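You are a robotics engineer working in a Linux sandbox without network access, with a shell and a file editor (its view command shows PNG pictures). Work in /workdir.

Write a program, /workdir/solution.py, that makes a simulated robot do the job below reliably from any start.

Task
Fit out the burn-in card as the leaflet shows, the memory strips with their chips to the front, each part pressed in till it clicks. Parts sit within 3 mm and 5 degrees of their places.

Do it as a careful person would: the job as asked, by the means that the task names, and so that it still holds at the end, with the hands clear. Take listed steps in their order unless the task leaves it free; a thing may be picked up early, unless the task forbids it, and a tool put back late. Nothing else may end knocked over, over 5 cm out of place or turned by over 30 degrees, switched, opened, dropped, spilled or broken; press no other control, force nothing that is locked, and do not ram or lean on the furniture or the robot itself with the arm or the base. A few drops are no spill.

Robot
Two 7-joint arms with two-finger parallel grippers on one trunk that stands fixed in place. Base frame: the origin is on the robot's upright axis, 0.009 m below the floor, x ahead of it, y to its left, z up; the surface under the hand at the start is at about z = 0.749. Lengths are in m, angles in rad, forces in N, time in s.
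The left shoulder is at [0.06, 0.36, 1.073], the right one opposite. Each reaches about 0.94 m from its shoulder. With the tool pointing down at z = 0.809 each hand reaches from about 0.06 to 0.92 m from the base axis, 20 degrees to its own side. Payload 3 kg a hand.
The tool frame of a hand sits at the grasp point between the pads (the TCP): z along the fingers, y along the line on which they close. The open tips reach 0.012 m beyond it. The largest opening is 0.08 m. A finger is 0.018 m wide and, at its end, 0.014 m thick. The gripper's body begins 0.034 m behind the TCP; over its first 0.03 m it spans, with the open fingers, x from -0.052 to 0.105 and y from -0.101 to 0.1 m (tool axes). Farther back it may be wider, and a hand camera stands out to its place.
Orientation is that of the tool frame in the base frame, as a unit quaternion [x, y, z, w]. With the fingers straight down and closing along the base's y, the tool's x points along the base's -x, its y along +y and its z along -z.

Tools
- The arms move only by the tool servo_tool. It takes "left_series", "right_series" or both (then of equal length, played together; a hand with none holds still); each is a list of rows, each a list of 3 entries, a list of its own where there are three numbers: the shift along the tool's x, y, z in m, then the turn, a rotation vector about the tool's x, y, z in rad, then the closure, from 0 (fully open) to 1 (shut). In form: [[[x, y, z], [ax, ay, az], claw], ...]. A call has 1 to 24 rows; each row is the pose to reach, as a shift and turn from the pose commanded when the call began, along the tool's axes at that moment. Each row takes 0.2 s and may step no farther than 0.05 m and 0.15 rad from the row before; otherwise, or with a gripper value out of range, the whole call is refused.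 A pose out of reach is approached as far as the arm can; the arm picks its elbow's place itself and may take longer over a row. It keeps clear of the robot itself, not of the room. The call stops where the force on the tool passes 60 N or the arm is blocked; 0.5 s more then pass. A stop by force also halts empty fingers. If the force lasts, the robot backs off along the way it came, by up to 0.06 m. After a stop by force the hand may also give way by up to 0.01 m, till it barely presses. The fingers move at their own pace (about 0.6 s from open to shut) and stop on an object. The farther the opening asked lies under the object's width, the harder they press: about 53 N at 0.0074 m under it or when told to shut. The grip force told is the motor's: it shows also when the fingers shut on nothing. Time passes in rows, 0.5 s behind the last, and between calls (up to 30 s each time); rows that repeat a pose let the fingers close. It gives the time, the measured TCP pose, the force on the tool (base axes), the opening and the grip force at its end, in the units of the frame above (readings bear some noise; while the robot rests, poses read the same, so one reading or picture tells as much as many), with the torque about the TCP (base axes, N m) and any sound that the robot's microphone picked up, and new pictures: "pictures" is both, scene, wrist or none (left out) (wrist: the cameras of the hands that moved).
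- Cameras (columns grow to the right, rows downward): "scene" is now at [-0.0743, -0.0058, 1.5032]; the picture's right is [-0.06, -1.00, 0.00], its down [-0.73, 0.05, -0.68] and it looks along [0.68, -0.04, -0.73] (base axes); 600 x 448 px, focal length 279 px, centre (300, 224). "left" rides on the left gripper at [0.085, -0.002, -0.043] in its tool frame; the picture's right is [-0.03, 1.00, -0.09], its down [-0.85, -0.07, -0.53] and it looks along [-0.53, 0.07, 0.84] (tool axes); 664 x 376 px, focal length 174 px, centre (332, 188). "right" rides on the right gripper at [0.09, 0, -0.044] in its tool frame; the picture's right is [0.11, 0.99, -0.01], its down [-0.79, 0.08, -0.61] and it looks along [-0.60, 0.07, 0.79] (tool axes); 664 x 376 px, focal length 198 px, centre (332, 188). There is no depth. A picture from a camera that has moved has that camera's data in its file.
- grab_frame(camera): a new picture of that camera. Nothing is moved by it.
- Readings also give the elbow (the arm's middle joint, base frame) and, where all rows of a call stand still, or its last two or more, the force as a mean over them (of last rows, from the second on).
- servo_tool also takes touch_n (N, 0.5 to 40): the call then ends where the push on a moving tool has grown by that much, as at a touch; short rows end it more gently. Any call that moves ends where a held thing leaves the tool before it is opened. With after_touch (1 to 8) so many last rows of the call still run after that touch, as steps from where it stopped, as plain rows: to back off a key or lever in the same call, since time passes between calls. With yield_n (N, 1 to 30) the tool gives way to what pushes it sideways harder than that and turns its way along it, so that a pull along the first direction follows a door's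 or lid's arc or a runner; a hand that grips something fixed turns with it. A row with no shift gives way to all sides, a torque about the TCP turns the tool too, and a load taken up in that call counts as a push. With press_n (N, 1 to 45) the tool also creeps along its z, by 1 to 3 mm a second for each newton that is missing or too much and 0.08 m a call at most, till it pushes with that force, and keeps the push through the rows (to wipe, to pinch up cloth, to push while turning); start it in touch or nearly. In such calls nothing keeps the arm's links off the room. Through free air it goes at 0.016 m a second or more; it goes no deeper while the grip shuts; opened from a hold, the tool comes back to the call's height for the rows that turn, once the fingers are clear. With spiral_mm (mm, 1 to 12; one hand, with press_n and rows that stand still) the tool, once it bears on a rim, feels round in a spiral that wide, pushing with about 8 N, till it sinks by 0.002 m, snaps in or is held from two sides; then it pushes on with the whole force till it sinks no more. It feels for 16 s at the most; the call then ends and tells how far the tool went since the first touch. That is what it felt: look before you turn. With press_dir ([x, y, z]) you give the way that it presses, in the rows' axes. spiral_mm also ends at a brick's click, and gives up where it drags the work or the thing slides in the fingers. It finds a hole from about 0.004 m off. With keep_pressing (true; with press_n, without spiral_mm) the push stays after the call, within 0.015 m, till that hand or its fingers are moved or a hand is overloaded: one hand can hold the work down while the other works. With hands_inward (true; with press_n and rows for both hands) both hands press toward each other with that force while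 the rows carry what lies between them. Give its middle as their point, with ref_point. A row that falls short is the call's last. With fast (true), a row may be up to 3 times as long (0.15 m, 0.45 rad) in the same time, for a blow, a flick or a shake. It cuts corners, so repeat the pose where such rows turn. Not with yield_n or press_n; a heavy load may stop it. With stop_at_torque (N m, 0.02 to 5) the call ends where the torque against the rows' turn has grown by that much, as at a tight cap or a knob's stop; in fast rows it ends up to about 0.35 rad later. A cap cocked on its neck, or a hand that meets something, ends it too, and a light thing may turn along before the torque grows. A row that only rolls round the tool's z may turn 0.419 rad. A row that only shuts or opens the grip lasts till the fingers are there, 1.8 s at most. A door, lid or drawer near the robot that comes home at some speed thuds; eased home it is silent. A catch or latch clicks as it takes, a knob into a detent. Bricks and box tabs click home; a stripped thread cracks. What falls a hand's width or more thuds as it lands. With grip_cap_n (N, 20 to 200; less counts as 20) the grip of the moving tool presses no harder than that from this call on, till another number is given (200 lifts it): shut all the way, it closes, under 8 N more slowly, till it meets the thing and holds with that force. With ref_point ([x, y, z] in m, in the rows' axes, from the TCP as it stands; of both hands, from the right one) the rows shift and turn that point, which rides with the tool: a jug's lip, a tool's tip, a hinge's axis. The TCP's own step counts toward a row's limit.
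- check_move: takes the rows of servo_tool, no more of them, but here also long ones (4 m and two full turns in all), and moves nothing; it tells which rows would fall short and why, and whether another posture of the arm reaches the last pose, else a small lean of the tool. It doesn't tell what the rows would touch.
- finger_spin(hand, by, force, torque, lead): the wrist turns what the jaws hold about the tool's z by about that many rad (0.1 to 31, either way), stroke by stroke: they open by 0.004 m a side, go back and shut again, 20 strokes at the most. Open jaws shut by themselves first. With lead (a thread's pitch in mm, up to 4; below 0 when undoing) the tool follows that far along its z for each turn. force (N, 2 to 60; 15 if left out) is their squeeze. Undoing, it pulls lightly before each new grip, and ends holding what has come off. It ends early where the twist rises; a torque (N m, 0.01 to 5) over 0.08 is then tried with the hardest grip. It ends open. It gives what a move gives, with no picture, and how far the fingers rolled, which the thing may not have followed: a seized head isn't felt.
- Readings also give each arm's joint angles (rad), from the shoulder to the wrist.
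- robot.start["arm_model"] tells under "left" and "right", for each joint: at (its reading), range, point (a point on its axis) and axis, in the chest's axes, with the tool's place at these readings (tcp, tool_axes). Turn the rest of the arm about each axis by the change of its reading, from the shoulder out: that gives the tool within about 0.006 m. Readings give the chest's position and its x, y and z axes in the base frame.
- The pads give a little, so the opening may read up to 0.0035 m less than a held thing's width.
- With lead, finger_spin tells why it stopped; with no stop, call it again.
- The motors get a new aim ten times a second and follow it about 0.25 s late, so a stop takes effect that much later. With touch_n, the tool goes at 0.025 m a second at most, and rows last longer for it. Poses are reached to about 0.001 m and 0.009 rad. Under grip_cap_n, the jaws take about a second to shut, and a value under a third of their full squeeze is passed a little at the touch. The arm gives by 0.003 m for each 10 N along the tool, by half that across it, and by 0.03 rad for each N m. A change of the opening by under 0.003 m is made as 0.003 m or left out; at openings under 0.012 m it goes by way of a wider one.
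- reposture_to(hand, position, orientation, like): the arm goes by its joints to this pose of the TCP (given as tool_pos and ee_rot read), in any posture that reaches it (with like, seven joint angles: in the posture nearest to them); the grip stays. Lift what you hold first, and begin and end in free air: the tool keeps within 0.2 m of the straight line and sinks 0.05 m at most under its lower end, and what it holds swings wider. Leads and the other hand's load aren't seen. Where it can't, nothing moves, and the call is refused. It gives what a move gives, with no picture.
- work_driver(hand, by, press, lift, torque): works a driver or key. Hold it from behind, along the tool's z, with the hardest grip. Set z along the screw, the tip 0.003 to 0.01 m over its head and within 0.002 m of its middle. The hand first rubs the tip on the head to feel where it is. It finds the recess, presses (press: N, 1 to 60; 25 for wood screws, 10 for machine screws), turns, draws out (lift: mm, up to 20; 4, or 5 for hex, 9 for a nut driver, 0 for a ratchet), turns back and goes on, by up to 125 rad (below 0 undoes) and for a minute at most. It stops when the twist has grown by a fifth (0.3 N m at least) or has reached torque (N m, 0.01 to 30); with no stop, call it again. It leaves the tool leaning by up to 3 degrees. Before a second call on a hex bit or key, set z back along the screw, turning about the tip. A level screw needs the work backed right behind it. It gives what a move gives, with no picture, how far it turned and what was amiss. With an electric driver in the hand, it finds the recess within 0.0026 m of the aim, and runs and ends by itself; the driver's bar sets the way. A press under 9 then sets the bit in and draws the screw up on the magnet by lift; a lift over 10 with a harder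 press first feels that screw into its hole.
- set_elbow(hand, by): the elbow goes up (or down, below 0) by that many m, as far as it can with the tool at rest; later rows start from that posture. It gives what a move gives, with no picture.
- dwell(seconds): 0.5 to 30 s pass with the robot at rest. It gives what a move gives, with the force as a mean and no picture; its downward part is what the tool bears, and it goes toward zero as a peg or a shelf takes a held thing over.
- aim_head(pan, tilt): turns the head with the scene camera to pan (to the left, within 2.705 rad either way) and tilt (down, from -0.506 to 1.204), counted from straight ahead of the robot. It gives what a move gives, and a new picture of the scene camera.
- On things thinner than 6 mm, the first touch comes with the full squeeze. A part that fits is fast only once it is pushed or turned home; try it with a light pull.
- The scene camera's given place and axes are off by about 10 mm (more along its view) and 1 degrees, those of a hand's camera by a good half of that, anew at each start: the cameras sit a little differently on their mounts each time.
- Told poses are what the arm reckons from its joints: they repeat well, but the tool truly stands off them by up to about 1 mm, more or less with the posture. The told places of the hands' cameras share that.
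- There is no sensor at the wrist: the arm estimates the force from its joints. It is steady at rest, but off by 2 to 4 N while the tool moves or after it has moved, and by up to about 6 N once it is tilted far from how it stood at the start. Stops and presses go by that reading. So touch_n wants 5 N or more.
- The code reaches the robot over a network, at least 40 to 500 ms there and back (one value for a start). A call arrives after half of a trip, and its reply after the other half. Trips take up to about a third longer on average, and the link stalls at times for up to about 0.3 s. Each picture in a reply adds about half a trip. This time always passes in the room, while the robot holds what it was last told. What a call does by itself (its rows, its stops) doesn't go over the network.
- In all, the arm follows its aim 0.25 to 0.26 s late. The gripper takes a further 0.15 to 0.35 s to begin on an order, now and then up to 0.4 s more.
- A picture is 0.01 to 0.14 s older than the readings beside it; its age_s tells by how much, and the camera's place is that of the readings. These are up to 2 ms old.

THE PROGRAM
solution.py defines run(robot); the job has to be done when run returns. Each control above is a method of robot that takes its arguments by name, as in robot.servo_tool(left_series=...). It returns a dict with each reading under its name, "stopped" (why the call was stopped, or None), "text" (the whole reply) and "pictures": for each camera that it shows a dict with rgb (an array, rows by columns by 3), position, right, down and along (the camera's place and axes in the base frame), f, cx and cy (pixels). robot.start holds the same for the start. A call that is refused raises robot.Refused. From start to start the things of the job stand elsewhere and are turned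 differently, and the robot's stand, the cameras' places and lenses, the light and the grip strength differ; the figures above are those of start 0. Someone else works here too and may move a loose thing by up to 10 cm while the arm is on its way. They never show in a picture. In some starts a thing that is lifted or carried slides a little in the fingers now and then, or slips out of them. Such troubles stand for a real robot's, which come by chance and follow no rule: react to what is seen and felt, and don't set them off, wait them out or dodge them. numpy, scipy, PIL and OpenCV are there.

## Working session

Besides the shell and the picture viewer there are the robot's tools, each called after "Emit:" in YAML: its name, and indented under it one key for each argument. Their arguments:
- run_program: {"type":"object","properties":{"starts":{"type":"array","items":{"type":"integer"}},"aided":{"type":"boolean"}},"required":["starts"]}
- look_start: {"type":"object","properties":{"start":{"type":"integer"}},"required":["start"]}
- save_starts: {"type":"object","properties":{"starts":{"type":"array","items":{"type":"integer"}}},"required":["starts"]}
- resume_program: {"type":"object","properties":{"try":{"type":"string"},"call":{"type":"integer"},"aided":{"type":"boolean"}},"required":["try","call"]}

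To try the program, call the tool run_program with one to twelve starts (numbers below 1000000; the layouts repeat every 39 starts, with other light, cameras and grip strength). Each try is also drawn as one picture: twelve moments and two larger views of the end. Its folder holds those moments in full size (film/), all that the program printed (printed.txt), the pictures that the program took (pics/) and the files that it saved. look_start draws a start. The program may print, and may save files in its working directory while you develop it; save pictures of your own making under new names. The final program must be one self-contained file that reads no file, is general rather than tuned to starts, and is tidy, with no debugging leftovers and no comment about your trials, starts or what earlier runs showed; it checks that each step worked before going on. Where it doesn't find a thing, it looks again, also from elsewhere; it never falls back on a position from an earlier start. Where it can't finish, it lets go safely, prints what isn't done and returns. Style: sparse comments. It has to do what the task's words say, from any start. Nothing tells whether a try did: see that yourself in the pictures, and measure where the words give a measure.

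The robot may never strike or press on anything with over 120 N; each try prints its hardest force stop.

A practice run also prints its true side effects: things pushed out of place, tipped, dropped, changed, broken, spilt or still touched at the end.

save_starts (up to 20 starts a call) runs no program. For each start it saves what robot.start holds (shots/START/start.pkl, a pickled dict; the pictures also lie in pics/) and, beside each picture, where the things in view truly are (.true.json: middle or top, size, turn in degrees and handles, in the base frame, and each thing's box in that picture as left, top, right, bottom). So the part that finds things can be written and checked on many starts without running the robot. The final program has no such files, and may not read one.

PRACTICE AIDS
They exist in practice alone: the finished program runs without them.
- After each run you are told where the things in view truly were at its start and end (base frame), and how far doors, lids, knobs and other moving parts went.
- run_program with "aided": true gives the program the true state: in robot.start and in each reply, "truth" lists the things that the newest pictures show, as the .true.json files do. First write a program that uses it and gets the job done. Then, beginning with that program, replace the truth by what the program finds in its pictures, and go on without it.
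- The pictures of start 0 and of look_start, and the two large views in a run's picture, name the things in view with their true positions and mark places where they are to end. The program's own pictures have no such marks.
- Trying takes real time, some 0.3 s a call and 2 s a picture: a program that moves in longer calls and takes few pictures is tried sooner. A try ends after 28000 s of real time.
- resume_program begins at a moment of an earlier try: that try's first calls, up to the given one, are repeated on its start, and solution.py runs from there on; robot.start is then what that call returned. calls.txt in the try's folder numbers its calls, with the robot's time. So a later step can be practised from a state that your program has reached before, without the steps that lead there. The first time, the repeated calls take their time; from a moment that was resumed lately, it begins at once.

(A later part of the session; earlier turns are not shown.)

```bash
cd /workdir && wc -l src/*.py dev/*.py && cat build.sh && cat src/60_job.py
```

```text
   192 src/10_geometry.py
    78 src/20_models.py
   111 src/30_camera.py
    75 src/35_card.py
    78 src/38_room.py
   264 src/40_parts.py
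   193 src/45_bench.py
   278 src/50_arm.py
   607 src/60_job.py
    75 dev/collect.py
    27 dev/dims.py
    10 dev/ed.py
    13 dev/faces.py
    22 dev/fitcard.py
    32 dev/fitparts.py
    84 dev/geo0.py
    14 dev/held.py
    14 dev/hm.py
    15 dev/kindstat.py
    66 dev/lib.py
    18 dev/lp.py
     9 dev/map.py
    17 dev/post.py
    21 dev/ps.py
    12 dev/q.py
    18 dev/recal.py
    15 dev/sim.py
    34 dev/st.py
    24 dev/stiff.py
     9 dev/t.py
     9 dev/t2.py
    10 dev/t3.py
    56 dev/wrap.py
  2500 total
cd /workdir; cat src/*.py dev/wrap.py > solution.py; [ -n "$1" ] && sed -i "s/^SKIP = ()/SKIP = '$1'/" solution.py; [ -n "$2" ] && sed -i "s/^DROP = {}/DROP = $2/" solution.py; python3 -c "import solution"


# ---------------------------------------------------------------- the job

Way = namedtuple('Way', 'cost arm part grip width rough')


class Job:
    def __init__(self, robot):
        self.robot, self.reply, self.clicked, self.card_lost = robot, robot.start, False, False
        self.bench, self.random = Bench(), np.random.default_rng(0)
        self.arms = [Arm(self, 'right', -1), Arm(self, 'left', 1)]
        self.overview, self.survey_shots, self.failed = [], [], []
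        self.kind = self.mouth = self.places = self.last_seen = self.rest_force = self.trouble = None

    def note(self, reply):
        self.reply = reply
        self.clicked |= self.rest_force is not None and 'snap' in str(reply.get('heard'))
        if reply.get('heard'): log('  heard', reply.get('heard'))  #D
        for arm in self.arms:
            if arm.load and arm.is_empty:
                arm.load = None
                if not (arm.other.load or self.clicked):
                    self.places, self.last_seen = None, (arm.pose @ inv(arm.grip))[:3, 3]
                    log('  lost at', arm.pose[:3, 3].round())  #D
                    arm.aim = arm.pose
                    arm.other.aim = arm.other.pose
                    raise Trouble('it slipped out of the fingers')
        return reply

    @property
    def shape(self):
        return self.bench.shape(self.kind)

    @property
    def seats(self):
        return self.bench.seats(self.kind, self.mouth)

    @property
    def station(self):
        """The spot on the mat in front of the card over which the hands meet."""
        return apply(self.bench.card, np.array([0, -185, -BOARD * self.bench.scale]))

    def nearest_arm(self, place):
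        return min(self.arms, key=lambda arm: norm(place - arm.shoulder))

    # ------------------------------------------------------------ looking

    def look_down(self):
        """Takes pictures from above everything and finds the card roughly."""
        for reach in (0, 70, -70):
            self.overview = []
            for arm in self.arms:
                for y in (400, 60):
                    arm.travel(frame([550 - y / 6 + reach, y * arm.side, 1070], tool(180, 8)))
                    self.overview += arm.shoot_pair(60)
            level = frame([650, 0, self.bench.card[2, 3]])
            card, _, likeness = max((spot_card(shot, level, 330) for shot in self.overview[2::4]), key=lambda found: found[2])
            log('card like', round(likeness, 2))  #D
            if likeness > .3:
                return card
        raise Trouble("the card isn't in sight")

    def set_up(self):
        """Finds the card and calibrates both hand cameras on it."""
        bench = self.bench
        bench.card, bench.scale, bench.cloud = self.look_down(), .97, np.zeros((0, 3))
        bench.see(self.overview)
        for arm in self.arms:
            middle, shots = heading(bench.card[:3, 3] - arm.shoulder) + 180 - 45 * arm.side, []
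            for twist, tilt, distance in CALIBRATION_VIEWS + self.random.uniform(-3, 3, CALIBRATION_VIEWS.shape):
                changes = np.array(list(itertools.product((1, .8), range(-30, 31, 10), (0, 40))))
                poses = np.array([viewpoint(bench.card[:3, 3], middle - arm.side * twist * share, tilt + lean, distance + more)
                                  for share, lean, more in changes])
                poses = poses[np.argsort(abs(changes - [1, 0, 0]) @ [60, 1, .5] + 15 * arm.strain(poses))]
                free = bench.wide.depth(apply(poses, np.vstack(hand_points(80)))).max(1) < -10
                if any(map(arm.visit, poses[free & (arm.strain(poses) < .9)][:8:2])):
                    shots.append(arm.shoot())
            if len(shots) < 7:
                raise Trouble("the card can't be seen from enough sides")
            first = arm is self.arms[0]
            card, scale, share = calibrate(shots, bench.card, bench.scale, 4 if first else .1)
            log('cal', arm.name, len(shots), card[:3, 3], round(scale, 4), round(share, 2), arm.camera.error)  #D
            if share < .4:
                raise Trouble("the card's sockets can't be made out")
            if first:
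                bench.card, bench.table = card, card[2, 3] - BOARD * scale
            bench.scale = scale
            front = apply(card, np.array([(x, y, -BOARD) for x in range(-200, 201, 20) for y in range(-220, -99, 20)]))
            arm.camera.mat = np.median(np.vstack([sample(shot.rgb, shot.project(front)[None])[0, shot.sees(front)]
                                                  for shot in shots]), 0)
            arm.offset, arm.aim = arm.offset + (bench.card - card)[:3, 3], shifted(arm.aim, (bench.card - card)[:3, 3])

    def track_card(self, shots):
        """Updates the card's pose; tells whether it was found near where it was."""
        bench = self.bench
        shape = Shape(bench.card_solids(), spacing=2.5)
        start = frame([*bench.card[:2, 3], bench.table + BOARD * bench.scale], bench.card[:3, :3])
        fits = [fit_edges(shots, shape, start, FLAT, reaches=(8, 6, 4, 3, 2, 2, 1.5, 1.2)[skip:]) for skip in (0, 2, 4)]
        card, share = max(fits, key=lambda fit: fit[1])
        log('  track', difference(card, bench.card)[[0, 1, 2, 5]], np.round([s for _, s in fits], 2))  #D
        keep('track', shots, bench.card, card, list(bench.fitted))  #D
        self.card_lost = share < .29
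        if not self.card_lost:
            bench.card = card
        return not self.card_lost

    def find_card_again(self):
        bench = self.bench
        bench.card = self.look_down()
        bench.chart()
        if not self.track_card(self.nearest_arm(bench.card[:3, 3]).look(bench.card[:3, 3], 220, 3)):
            raise Trouble("the card's sockets can't be made out")
        self.places = None

    def survey(self):
        """Maps the bench around the card."""
        bench, shots = self.bench, []
        for spot in SURVEY + self.random.uniform(-40, 40, SURVEY.shape) if self.survey_shots else SURVEY[2:-1]:
            place = apply(bench.card, np.r_[spot, -BOARD])
            shots += self.arms[int(spot[0] < 0)].look(place, 235, 1)
        for shot in self.overview:
            shot.correct(shot.camera.error)
        bench.cloud = np.zeros((0, 3))
        bench.see(self.overview)
        bench.cloud = bench.cloud[bench.cloud[:, 2] > bench.table + 60]
        self.survey_shots, self.places = shots, {}
        for place in self.likely_places('holder')[:2]:
            holder, share = locate_holder(self.shots_of(place), bench.shape('holder'), place, bench.table)
            log('holder', holder[:3, 3], round(share, 2), len(shots))  #D
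            if share > .33:
                bench.holder = holder
                break
        bench.see(shots)
        keep('survey', shots, bench.cloud, bench.card, bench.holder, list(bench.fitted))  #D

    def likely_places(self, kind):
        bench = self.bench
        known = placed(bench.card_solids(), bench.card)
        places = likely_places(self.survey_shots[::2], kind, apply(bench.card, np.array([50, 0, -BOARD])), 500, known)
        return [place for place in places[:20] if bench.near.depth(place) < 55 and self.shots_of(place)]

    def shots_of(self, place):
        pairs = [pair for pair in zip(self.survey_shots[::2], self.survey_shots[1::2])
                 if pair[0].sees(place[None])[0] and self.bench.in_sight(place, pair[0].eye[None])[0]]
        return sum(sorted(pairs, key=lambda pair: norm(pair[0].eye - place))[:3], ())

    def leads(self):
        """The places at which to look for the part, the likeliest first."""
        bench, kind = self.bench, self.kind
        if self.places is None:
            self.survey()
        if kind not in self.places:
            places = self.likely_places(kind)[:6] + [place for place in bench.lumps() if kind == 'sink' and self.shots_of(place)]
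            if kind != 'strip':
                fits = [locate(self.shots_of(place), self.shape, place, bench.table, bench.known()) for place in places]
                log('leads', [(T[:2, 3].round().tolist(), round(float(share), 2)) for T, share in fits])  #D
                places = [np.r_[T[:2, 3], max(apply(T, self.shape.corners)[:, 2].min(), bench.table + 5)]
                          for T, share in sorted(fits, key=lambda fit: -fit[1]) if share > .3]
            self.places[kind] = [tuple(place) for place in places[:5]]
        if self.last_seen is not None:
            self.places[kind].insert(0, (*self.last_seen[:2], 5 + bench.exact.depth(self.last_seen * [1, 1, 0])))
            self.last_seen = None
        return self.places[kind]

    def sightings(self, leads):
        """Looks closely at the leads; yields each with the poses of the parts found there."""
        bench, kind = self.bench, self.kind
        for lead in list(leads):
            place = np.array(lead)
            shots = self.nearest_arm(place).look(place + (20 if kind == 'strip' else 5) * Z, 150, 3)
            if len(shots) < 4:
                continue
            bench.see(shots)
            poses = self.upright_strips(shots, place) if kind == 'strip' else []
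            keep('look', shots, kind, place, bench.table, bench.known())  #D
            if not poses:
                T, share = locate(shots, self.shape, place, bench.table, bench.known())
                log('  locate', T[:3, 3], round(share, 2), off(self, T))  #D
                poses = [T] if share > .52 and not self.is_fitted(T) else []
            if poses:
                yield lead, poses
            else:
                self.places[kind].remove(lead)

    def upright_strips(self, shots, place):
        strips = [T for T in standing_strips(shots, place, self.bench.table, self.bench.scale) if not self.is_fitted(T)]
        if not strips:
            return []
        middle, across = np.mean(strips, 0)[:3, 3], .75 * strips[0][:3, 1]
        arm = self.nearest_arm(middle)
        shots = [arm.shoot() for _ in arm.views(middle, 150, (Z + across, Z - across))] + shots[2::2]
        keep('strips', shots, strips)  #D
        fits = refine_strips(shots, self.shape, strips, self.bench.table + RACKED * self.bench.scale)
        for (T, share), S in zip(fits, strips): log('  strip', difference(inv(S) @ T, np.eye(4)).round(1), round(share, 2), off(self, T))  #D
        return [T for T, share in fits if share > .3]

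    def is_fitted(self, T):
        return any(norm((self.bench.card @ seat - T)[:3, 3]) < 8 for _, seat in self.bench.fitted)

    # ------------------------------------------------------------ planning

    def pose_costs(self, poses, gap):
        """For each arm, the costs of bringing its hand to the poses."""
        strains = {arm: np.maximum(arm.strain(poses), arm.strain(shifted(poses, 50 * Z))) for arm in self.arms}
        costs = np.full(len(poses), np.inf)
        k = np.flatnonzero((np.minimum(*strains.values()) < 1) & (poses[:, 2, 2] < -.55))
        costs[k] = self.bench.crowding(poses[k], gap)
        return {arm: np.where(strain < 1, costs + 2 * strain ** 2, np.inf) for arm, strain in strains.items()}

    def seat_costs(self, grips, width):
        """For each arm, the costs of pressing the part in with the grips, either way round."""
        costs = [self.pose_costs(seat @ grips, width + SLACK) for seat in self.seats]
        return {arm: np.array([cost[arm] for cost in costs]) for arm in self.arms}

    def weigh_seating(self, limit=5.5):
        """Works out for each arm what each grip would cost at the socket, and the grips to take a part over with."""
        self.seating, self.takers = [], {arm: [] for arm in self.arms}
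        for width, grips, weak, awkward in grips_of(self.kind, self.bench.scale):
            k = np.flatnonzero(awkward < limit)
            self.seating.append({arm: np.full(len(grips), np.inf) for arm in self.arms})
            for arm, costs in self.seat_costs(grips[k], width).items():
                self.seating[-1][arm][k] = costs = costs.min(0) + awkward[k] + weak[k]
                self.takers[arm] += [(costs[i], width, grips[k[i]]) for i in np.argsort(costs)[:250] if costs[i] < 8]
        for takers in self.takers.values():
            takers.sort(key=lambda taker: taker[0])

    def pick_costs(self, poses, width):
        """For each arm, the costs of gripping in the poses; one like an earlier attempt costs more."""
        raised = shifted(poses, .8 * Z)
        extra = 6 * (1 + poses[:, 2, 2]) + self.bench.tightness(raised, width + SLACK)
        for failed in self.failed:
            likeness = abs(poses[:, :3, 1] @ failed[:3, 1]) * (poses[:, :3, 2] @ failed[:3, 2])
            extra = extra + 3 * likeness ** 8 * np.exp(-norm((poses - failed)[:, :3, 3], axis=1) / 15)
        return [(arm, costs + extra) for arm, costs in self.pose_costs(raised, width + SLACK).items()]

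    def handing_costs(self, giver, grips, width):
        takers = self.takers[giver.other]
        costs, choices = best_takers(grips, width, takers, .8)
        axes = facing(grips[:, :3, 2], np.array([takers[k][2][:3, 2] for k in choices]), giver.side)
        return HANDOVER + costs + np.minimum(giver.strain(frame(self.station + 70 * Z, axes) @ grips), 1.5) ** 2

    def ways_to_pick(self, T):
        """The ways to pick up the part at T, with the cost of what has to follow."""
        ways = []
        for (width, grips, weak, _), seating in zip(grips_of(self.kind, self.bench.scale), self.seating):
            for arm, costs in self.pick_costs(T @ grips, width):
                costs = costs + weak
                k = np.flatnonzero(costs < min(costs) + 6)
                onward = np.minimum(seating[arm][k], DETOUR)
                if len(k) and self.takers[arm.other] and min(costs[k] + onward) > min(costs) + HANDOVER:
                    onward = np.minimum(onward, self.handing_costs(arm, grips[k], width))
                ways += [Way(cost, arm, T, grip, width, False) for cost, grip in zip(costs[k] + onward, grips[k])]
        if all(way.cost > DETOUR + 2 for way in ways):
            ways += self.rough_ways(T)
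        return [way for way in ways if way.cost < 30]
< truncated lines 293-345 >
....grip[:3, 3], off(self, way.part))  #D
        self.failed.append(way.part @ way.grip)
        self.take(way)
        self.places[self.kind].sort(key=lambda other: other == lead and len(poses) == 1)
        bench.cloud = bench.beside([apply(way.part, shape.corners)], margin)
        bench.chart()
        if way.rough:
            raise Trouble('it has to be laid in the open first')
        return way.arm

    def take(self, way):
        """Checks on the way down that the part is still there, grips it and lifts it free of any holder."""
        _, arm, T, grip, width, rough = way
        arm.jaws, above = width + SLACK, T @ grip @ frame(-45 * Z)
        arm.travel(above)
        shot = arm.shoot()
        seen, share = fit_edges([shot], self.shape, T, (1, 1, .3, .01, .01, 1), reaches=(3, 2, 1.5, 1.2))
        log('  confirm', difference(seen, T)[[0, 1, 2, 5]], round(share, 2))  #D
        keep('confirm', [shot], self.kind, T)  #D
        if share < (.22 if self.kind == 'strip' else .3):
            raise Trouble('it was moved')
        T = T if self.kind == 'strip' else seen
        goal = T @ grip
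        arm.go(goal @ frame(-45 * Z))
        grounded = self.bench.exact.depth(apply(goal, hand_points(round(width))[0])).max() > -1.6
        left = arm.feel(goal[:3, 2] * 30, 4)
        left = left + 15 if left else arm.feel(goal[:3, 2] * (15 + 3 * grounded), 1.5) - 3 * grounded
        log('  down', grounded, round(left, 1), arm.read('ft_force'))  #D
        if left > 2.5:
            arm.go(above, 8)
            raise Trouble('something is in the way of the fingers')
        if left:
            arm.go(shifted(arm.aim, (max((arm.pose - arm.aim)[2, 3], 0) + .6) * Z))
        arm.close_on(self.shape, T, width, width / 2 if rough else 4)
        if T[2, 2] < .95 or apply(T, self.shape.corners)[:, 2].min() < self.bench.table + 2.5:
            return arm.go(shifted(arm.aim, 22 * Z), 4)
        arm.wiggle_up()
        arm.go(above, 8)
        after = arm.shoot(); keep('lift', [shot, after], self.kind); log('  change', round(change(shot, after), 4))  #D
        if change(shot, after) > .02:  #D
        #F if change(shot, arm.shoot()) > .02:
            arm.go(shifted(goal, 18 * Z), 8)
            arm.feel(-18 * Z, 3)
            arm.let_go()
            raise Trouble('its holder came along with it')

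    def inspect(self, arm):
        """Shows the part to the other hand's camera to learn how it sits in the fingers."""
        viewer, shots = arm.other, []
        holding = frame(self.station + 120 * Z, tool(-90 * arm.side, 70))
        middle = inv(arm.grip)[:3, 3] * [1, 1, 0]
        eye = apply(holding, np.array([115, 0, 70] if self.kind == 'strip' else [78, 0, 56]))
        view = viewpoint(eye, 90 * arm.side, 60, 0)
        outside = shifted(view, [0, 120 * viewer.side, 30])
        for roll in (-30, 45, 120, 190):
            pose = holding @ frame(R=turn(Z * roll * arm.side)) @ frame(-middle)
            if shots:
                arm.play(arm.line(arm.aim, pose) + [pose])
            else:
                viewer.park()
                arm.play(arm.route(pose))
                viewer.jaws = 80
                viewer.play(viewer.route(outside) + viewer.line(outside, view) + [view])
            shots.append(viewer.shoot_other())
        viewer.go(outside)
        keep('held', shots, self.kind, inv(arm.grip))  #D
        T, share = locate_held(shots, self.shape, inv(arm.grip) @ BOTH_WAYS[:2 if self.kind == 'strip' else 1], .5, 48)
        log('  held', arm.name, difference(T, inv(arm.grip)).round(1), round(share, 2), off(self, arm.pose @ T))  #D
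        if share < .4:
            raise Trouble("it can't be made out in the fingers")
        arm.grip = inv(T)

    def hand_over(self, giver):
        """Has the other hand look at the part and take it over if it can; gives the arm that then holds it."""
        taker, shots = giver.other, []
        T, planned = self.meeting(giver)
        giver.travel(T @ giver.grip)
        taker.jaws, views = 50, taker.approach(T @ planned)
        taker.travel(views[0], together=True)
        for view in views:
            taker.go(view)
            shots.append(taker.shoot_other())
        keep('offer', shots, self.kind, inv(giver.grip))  #D
        slid, turned = (locate_held(shots, self.shape, [inv(giver.grip)], .01, play) for play in (0, 48))
        T, share = turned if turned[1] > slid[1] + .2 else slid
        log('  offer', giver.name, difference(T, inv(giver.grip)).round(1), round(share, 2), off(self, giver.pose @ T))  #D
        if share < .45:
            taker.go(views[0])
            self.inspect(giver)
            return giver
        giver.grip, T = centred(inv(T)), giver.pose @ T
        offer = self.taker_for(giver, lambda grip: norm(difference(grip, planned)[3:]) < 22, -.9)
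        if not offer:
            taker.go(views[0])
            return giver
        _, width, grip = offer
        log('  taker', round(_, 1), 'w', round(width), grip[:3, 3], grip[:3, 2])  #D
        taker.jaws = width + SLACK
        taker.go(T @ grip @ frame(-35 * Z))
        taker.go(T @ grip @ frame(-18 * Z), 9)
        if taker.feel(taker.aim[:3, 2] * 18, 3) > 1.5:
            taker.go(T @ grip @ frame(-45 * Z), 8)
            raise Trouble('the hands are in the way of each other')
        taker.close_on(self.shape, T, width)
        giver.let_go()
        return taker

    def put_down(self, arm):
        """Lays the part on a free spot that both hands reach."""
        bench, shape = self.bench, arm.load
        spots = self.station + list(itertools.product(range(-80, 21, 20), range(-160, 161, 20), [0]))
        room = cv2.distanceTransform((bench.near.heights < bench.table).astype(np.uint8), cv2.DIST_L2, 3) * AREA[2]
        spot = spots[np.argmax(np.minimum(room[bench.near.cells(spots)], 85) - norm(spots - self.station, axis=1) / 10)]
        turns = np.array([tool(azimuth, tilt) for azimuth in range(0, 360, 30) for tilt in range(-30, 51, 2)])
        parts = frame(spot, turns @ arm.grip[:3, :3].T)
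        parts = shifted(parts, np.outer(bench.table - apply(parts, shape.corners)[..., 2].min(1), Z))
        poses = parts @ arm.grip
        tips = apply(poses, hand_points(round(arm.gap))[0])[..., 2].min(1)
        costs = self.pose_costs(shifted(poses, np.outer(np.maximum(bench.table - tips, 0), Z)), arm.gap + SLACK)[arm]
        costs += [norm(difference(levelled(shape, T), T)) / 3 for T in parts]
        arm.travel(shifted(poses[costs.argmin()], 25 * Z))
        arm.feel(-30 * Z, 1.5)
        arm.let_go()
        self.last_seen = spot

    def hover(self, arm, way):
        """Brings the part close over its socket, looking where the card now is; tells whether it got there."""
        plunge, shots, self.rest_force = PLUNGE[self.kind] * self.bench.scale, [], None
        arm.travel(shifted(self.seats[way] @ arm.grip, (plunge + 50) * Z))
        for height in (12, 5):
            shots.append(arm.shoot())
            if not self.track_card(shots):
                raise Trouble('the card was moved')
            goal = shifted(self.seats[way] @ arm.grip, (plunge + height) * Z)
            drop = (goal - arm.aim)[:3, 3] * Z
            if norm(difference(shifted(arm.aim, drop), goal)) > 1.5:
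                arm.go(shifted(goal, -drop), 12)
            if arm.feel(drop, 4) > 2:
                arm.go(shifted(arm.aim, 20 * Z), 5)
                return False
        return True

    def insert(self, arm, way):
        """Feels the part into its socket and presses it; tells whether it may be let go there."""
        home, plunge, rim = self.seats[way] @ arm.grip, PLUNGE[self.kind] * self.bench.scale, 0
        self.clicked, self.rest_force = False, arm.read('ft_force')
        # A strip's slot has a wide, tight funnel: it wants a push, not a search.
        for k, offset in enumerate(SEARCH[:1] if self.kind == 'strip' else SEARCH):
            if k:
                arm.go(shifted(arm.aim, 4 * Z))
            arm.go(shifted(home, self.bench.card[:3, :3] @ [*offset, max(plunge, rim - 1) + 4]), 4)
            arm.feel((home - arm.aim)[2, 3] * Z, 1)
            log('  touch', offset, difference(arm.pose, home).round(1), arm.read('ft_force') - self.rest_force, off(self, arm.pose @ inv(arm.grip)))  #D
            height = (arm.pose - home)[2, 3]
            entered, rim = self.clicked or height < max(plunge - 1.6, rim - 2.8), max(rim, height)
            if entered:
                break
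        if height < plunge + 7:
            self.press(arm, home[2, 3] - 2.5)
            log('  pressed', self.clicked, difference(arm.pose, home).round(1))  #D
        return self.clicked or entered or arm.feel(25 * Z, 2, 12) > 15

    def press(self, arm, floor):
        """Pushes straight down, harder step by step till it clicks, and eases off again."""
        for force in (12, 20, 28, 36, 43, 48, 50):
            if self.clicked or arm.pose[2, 3] < floor:
                break
            missing = force * Z - (arm.read('ft_force') - self.rest_force)
            outward = unit((arm.aim[:3, 3] - arm.shoulder) * [1, 1, 0])
            goal = shifted(arm.aim, -missing * [.12, .12, .5] - .1 * missing[2] * outward)
            stopped = arm.play(arm.line(arm.aim, goal, 1.5) + [goal] * 2)
            log('   push', (arm.pose - arm.aim)[:3, 3].round(1), (arm.read('ft_force') - self.rest_force).round(), round(arm.pose[2, 3] - floor - 2.5, 1))  #D
            if stopped:
                break
        arm.play(arm.line(arm.aim, frame(arm.pose[:3, 3], arm.aim[:3, :3]), 4))

    def press_with_fingertips(self, arm):
        poses = self.seats[0] @ frame((self.shape.corners[:, 2].max() + 12) * Z, np.array([tool(90), tool(-90)]))
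        home = poses[arm.strain(poses).argmin()]
        arm.travel(shifted(home, 25 * Z))
        arm.set_jaws(0, grip_cap_n=20)
        self.rest_force = arm.read('ft_force')
        arm.feel(-26 * Z, 1.5)
        log('  fingertips', (arm.pose - home)[2, 3])  #D
        if (arm.pose - home)[2, 3] < PLUNGE[self.kind]:
            self.press(arm, home[2, 3] - 2.5)
        arm.go(shifted(home, 25 * Z), 8)

    def seat(self, arm):
        """Brings the held part into its socket, by way of the other hand if need be, and presses it home."""
        for _ in range(6):
            _, awkward = hold_costs([arm.grip], np.array(BODY[self.kind]) * self.bench.scale / 2)
            costs = self.seat_costs(shifted(arm.grip, .7 * Z)[None], arm.gap - 2)[arm][:, 0] + awkward
            log('  seat cost', costs)  #D
            way = next((way for way in np.argsort(costs) if costs[way] < 10 and arm.reaches(self.seats[way] @ arm.grip)), None)
            if way is None:
                arm = self.hand_over(arm)
                continue
            if self.hover(arm, way) and self.insert(arm, way):
                arm.let_go()
                return arm
            self.inspect(arm)
        raise Trouble("it doesn't go into its socket")

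    def will_be_barred(self, T):
        """Tells whether the fitted strips would leave hardly a way to the part at T."""
        bench = self.bench
        bench.chart([apply(T, self.shape.corners)], 5, [apply(bench.seats(kind, mouth)[0], bench.shape(kind).corners)
                                                        for kind, mouths in STEPS[:2] for mouth in mouths])
        ways = self.rough_ways(T)
        bench.chart()
        log('  barred?', len(ways))  #D
        return len(ways) < 60

    def bring_forward(self):
        """Lays in the open any part behind the card that couldn't be got at later."""
        for self.kind, (self.mouth, *_) in STEPS[1:]:
            self.weigh_seating(0)
            behind = [lead for lead in self.leads() if (abs(apply(inv(self.bench.card), np.array(lead)) - [0, 130, 0]) < [190, 50, 50]).all()]
            for lead, poses in self.sightings(behind):
                if self.will_be_barred(poses[0]) and self.pick(lead, poses):
                    self.free_hands()

    def fit(self):
        """One go at fetching a part and fitting it."""
        bench, self.clicked, self.rest_force = self.bench, False, None
        if self.card_lost:
            self.find_card_again()
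        leads = self.leads()
        self.weigh_seating()
        arm = next(filter(None, itertools.starmap(self.pick, self.sightings(leads))), None)
        if not arm:
            self.places = None
            raise Trouble("it wasn't found where a hand can take it")
        arm = self.seat(arm)
        keep('seated', [arm.shoot()], self.kind, self.seats[0])  #D
        if not self.clicked:
            self.press_with_fingertips(arm)
        if not self.clicked:
            self.last_seen = self.seats[0][:3, 3]
            raise Trouble("it doesn't click in")
        bench.fitted.append((self.kind, inv(bench.card) @ self.seats[0]))
        bench.chart()
        self.failed = []
        log('  fitted', off(self, self.seats[0]))  #D

    def free_hands(self):
        for arm in self.arms:
            if arm.load and arm.is_empty:
                arm.load = self.places = None
        for arm in self.arms:
            if arm.load and arm.other.load:
                arm.let_go()
            elif arm.load:
                self.put_down(arm)

    def stand_clear(self):
        for arm in self.arms:
            arm.park()

    def persist(self, step, attempts):
        for _ in range(attempts):
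            log(self.kind, self.mouth, 't', self.reply['time_s'])  #D
            try:
                self.free_hands()
                step()
                return True
            except (Trouble, self.robot.Refused) as trouble:
                log('TROUBLE', trouble)  #D
                self.trouble = trouble
        return False


CALIBRATION_VIEWS = np.array([(-130, 25, 195), (-130, -15, 215), (-45, -25, 215), (-45, 5, 330), (-45, 20, 150),
                              (40, -22, 215), (40, 22, 150), (130, 35, 300), (130, 35, 160), (130, 5, 195)])
SURVEY = np.array([(230, -320), (40, -320), (60, -190), (240, -190), (420, -160), (400, 110), (230, -30), (230, 130),
                   (60, 130), (-110, 130), (-290, 90), (-280, -110), (-110, -190), (-170, -320)])
SEARCH = [(0, 0), (0, -1.2), (0, 1.2), (1.2, 0), (-1.2, 0), (0, 0)]
HANDOVER, DETOUR = 3, 11
ATTEMPTS = 12
ATTEMPTS = 6  #D


def run(robot):
    job = Job(robot)
    sockets = [(kind, mouth) for kind, mouths in STEPS for mouth in mouths]
    if job.persist(job.set_up, 3):
        job.persist(job.bring_forward, 5)
        for job.kind, job.mouth in sockets:
            if job.kind in SKIP: continue  #D
            if not job.persist(job.fit, ATTEMPTS):
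                job.failed, FAILS[:] = [], FAILS + [1]  #D
                if len(FAILS) < 2: continue  #D
                break
    left = [kind for kind, _ in sockets[len(job.bench.fitted):]]
    left = []  #D
    if left:
        print(f'Stopped, since {job.trouble}. Not fitted: {", ".join(left)}.')
    job.persist(job.stand_clear, 3)
```

```bash
cd /workdir && sed -n 232,295p src/60_job.py
```

```text
        for failed in self.failed:
            likeness = abs(poses[:, :3, 1] @ failed[:3, 1]) * (poses[:, :3, 2] @ failed[:3, 2])
            extra = extra + 3 * likeness ** 8 * np.exp(-norm((poses - failed)[:, :3, 3], axis=1) / 15)
        return [(arm, costs + extra) for arm, costs in self.pose_costs(raised, width + SLACK).items()]

    def handing_costs(self, giver, grips, width):
        takers = self.takers[giver.other]
        costs, choices = best_takers(grips, width, takers, .8)
        axes = facing(grips[:, :3, 2], np.array([takers[k][2][:3, 2] for k in choices]), giver.side)
        return HANDOVER + costs + np.minimum(giver.strain(frame(self.station + 70 * Z, axes) @ grips), 1.5) ** 2

    def ways_to_pick(self, T):
        """The ways to pick up the part at T, with the cost of what has to follow."""
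        ways = []
        for (width, grips, weak, _), seating in zip(grips_of(self.kind, self.bench.scale), self.seating):
            for arm, costs in self.pick_costs(T @ grips, width):
                costs = costs + weak
                k = np.flatnonzero(costs < min(costs) + 6)
                onward = np.minimum(seating[arm][k], DETOUR)
                if len(k) and self.takers[arm.other] and min(costs[k] + onward) > min(costs) + HANDOVER:
                    onward = np.minimum(onward, self.handing_costs(arm, grips[k], width))
                ways += [Way(cost, arm, T, grip, width, False) for cost, grip in zip(costs[k] + onward, grips[k])]
        if all(way.cost > DETOUR + 2 for way in ways):
            ways += self.rough_ways(T)
        return [way for way in ways if way.cost < 30]

    def rough_ways(self, T):
        ways = []
        for width, poses in rough_grips(self.shape, T):
            for arm, costs in self.pick_costs(poses, width):
                costs = costs + DETOUR + width / 12 + norm(apply(poses, 7 * Z[None])[:, 0] - T[:3, 3], axis=1) / 6
                ways += [Way(cost, arm, T, grip, width, True) for cost, grip in zip(costs, inv(T) @ poses) if cost < 30]
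        return ways

    def taker_for(self, giver, suits, room):
        """The cost, width and grip with which the other hand can best take the part over, if there is one."""
        takers = [taker for taker in self.takers[giver.other] if suits(taker[2])]
        costs, choices = best_takers(giver.grip[None], giver.gap + 1, takers, room)
        return (costs[0], *takers[choices[0]][1:]) if costs[0] < np.inf else None

    def meeting(self, giver):
        """A low, free pose of the part for handing it over, and the other hand's grip on it."""
        taker, options = giver.other, []
        leans = np.array(list(itertools.product((-15, 0, 15), (-30, -15, 0, 15), (-30, 0, 30))))
        shifts = np.array(list(itertools.product((-35, 0, 25, 70), range(-120, 121, 60), (55, 70, 90, 125))))
        extra = np.add.outer(norm(shifts[:, :2], axis=1) / 400 + shifts[:, 2] / 50, norm(leans, axis=1) / 100).ravel()
        offers = [self.taker_for(giver, lambda grip: grip[:3, 1] @ axis > .9, -.4) for axis in (X, Y, Z, -X, -Y, -Z)]
        for cost, _, grip in filter(None, offers):
            axes = facing(giver.grip[:3, 2], grip[:3, 2], giver.side)
            poses = frame(self.station + shifts[:, None], turn(leans) @ axes).reshape(-1, 4, 4)
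            strain = np.max([giver.strain(poses @ giver.grip), *map(taker.strain, [poses @ grip, *taker.approach(poses @ grip)])], 0)
            options += [(strain[k] + extra[k] + cost / 3, poses[k], grip) for k in np.flatnonzero(strain < .9)]
        options.sort(key=lambda option: option[0])
        free = ((T, grip) for _, T, grip in options[:100] + options[100:2000:10]
                if self.bench.crowding(np.array([T @ giver.grip, T @ grip, *taker.approach(T @ grip)]), 50).max() < .3)
        for T, grip in itertools.islice(free, 0, 40, 4):
            if giver.reaches(T @ giver.grip) and taker.reaches(T @ grip):
                log('  meeting', (T[:3, 3] - self.station).round(), [o and round(float(o[0]), 1) for o in offers], grip[:3, 3], grip[:3, 2])  #D
                return T, grip
        log('  offers', [o and round(float(o[0]), 1) for o in offers], len(options))  #D
        raise Trouble("it can't be fitted as it is held")

    # ------------------------------------------------------------ handling
```

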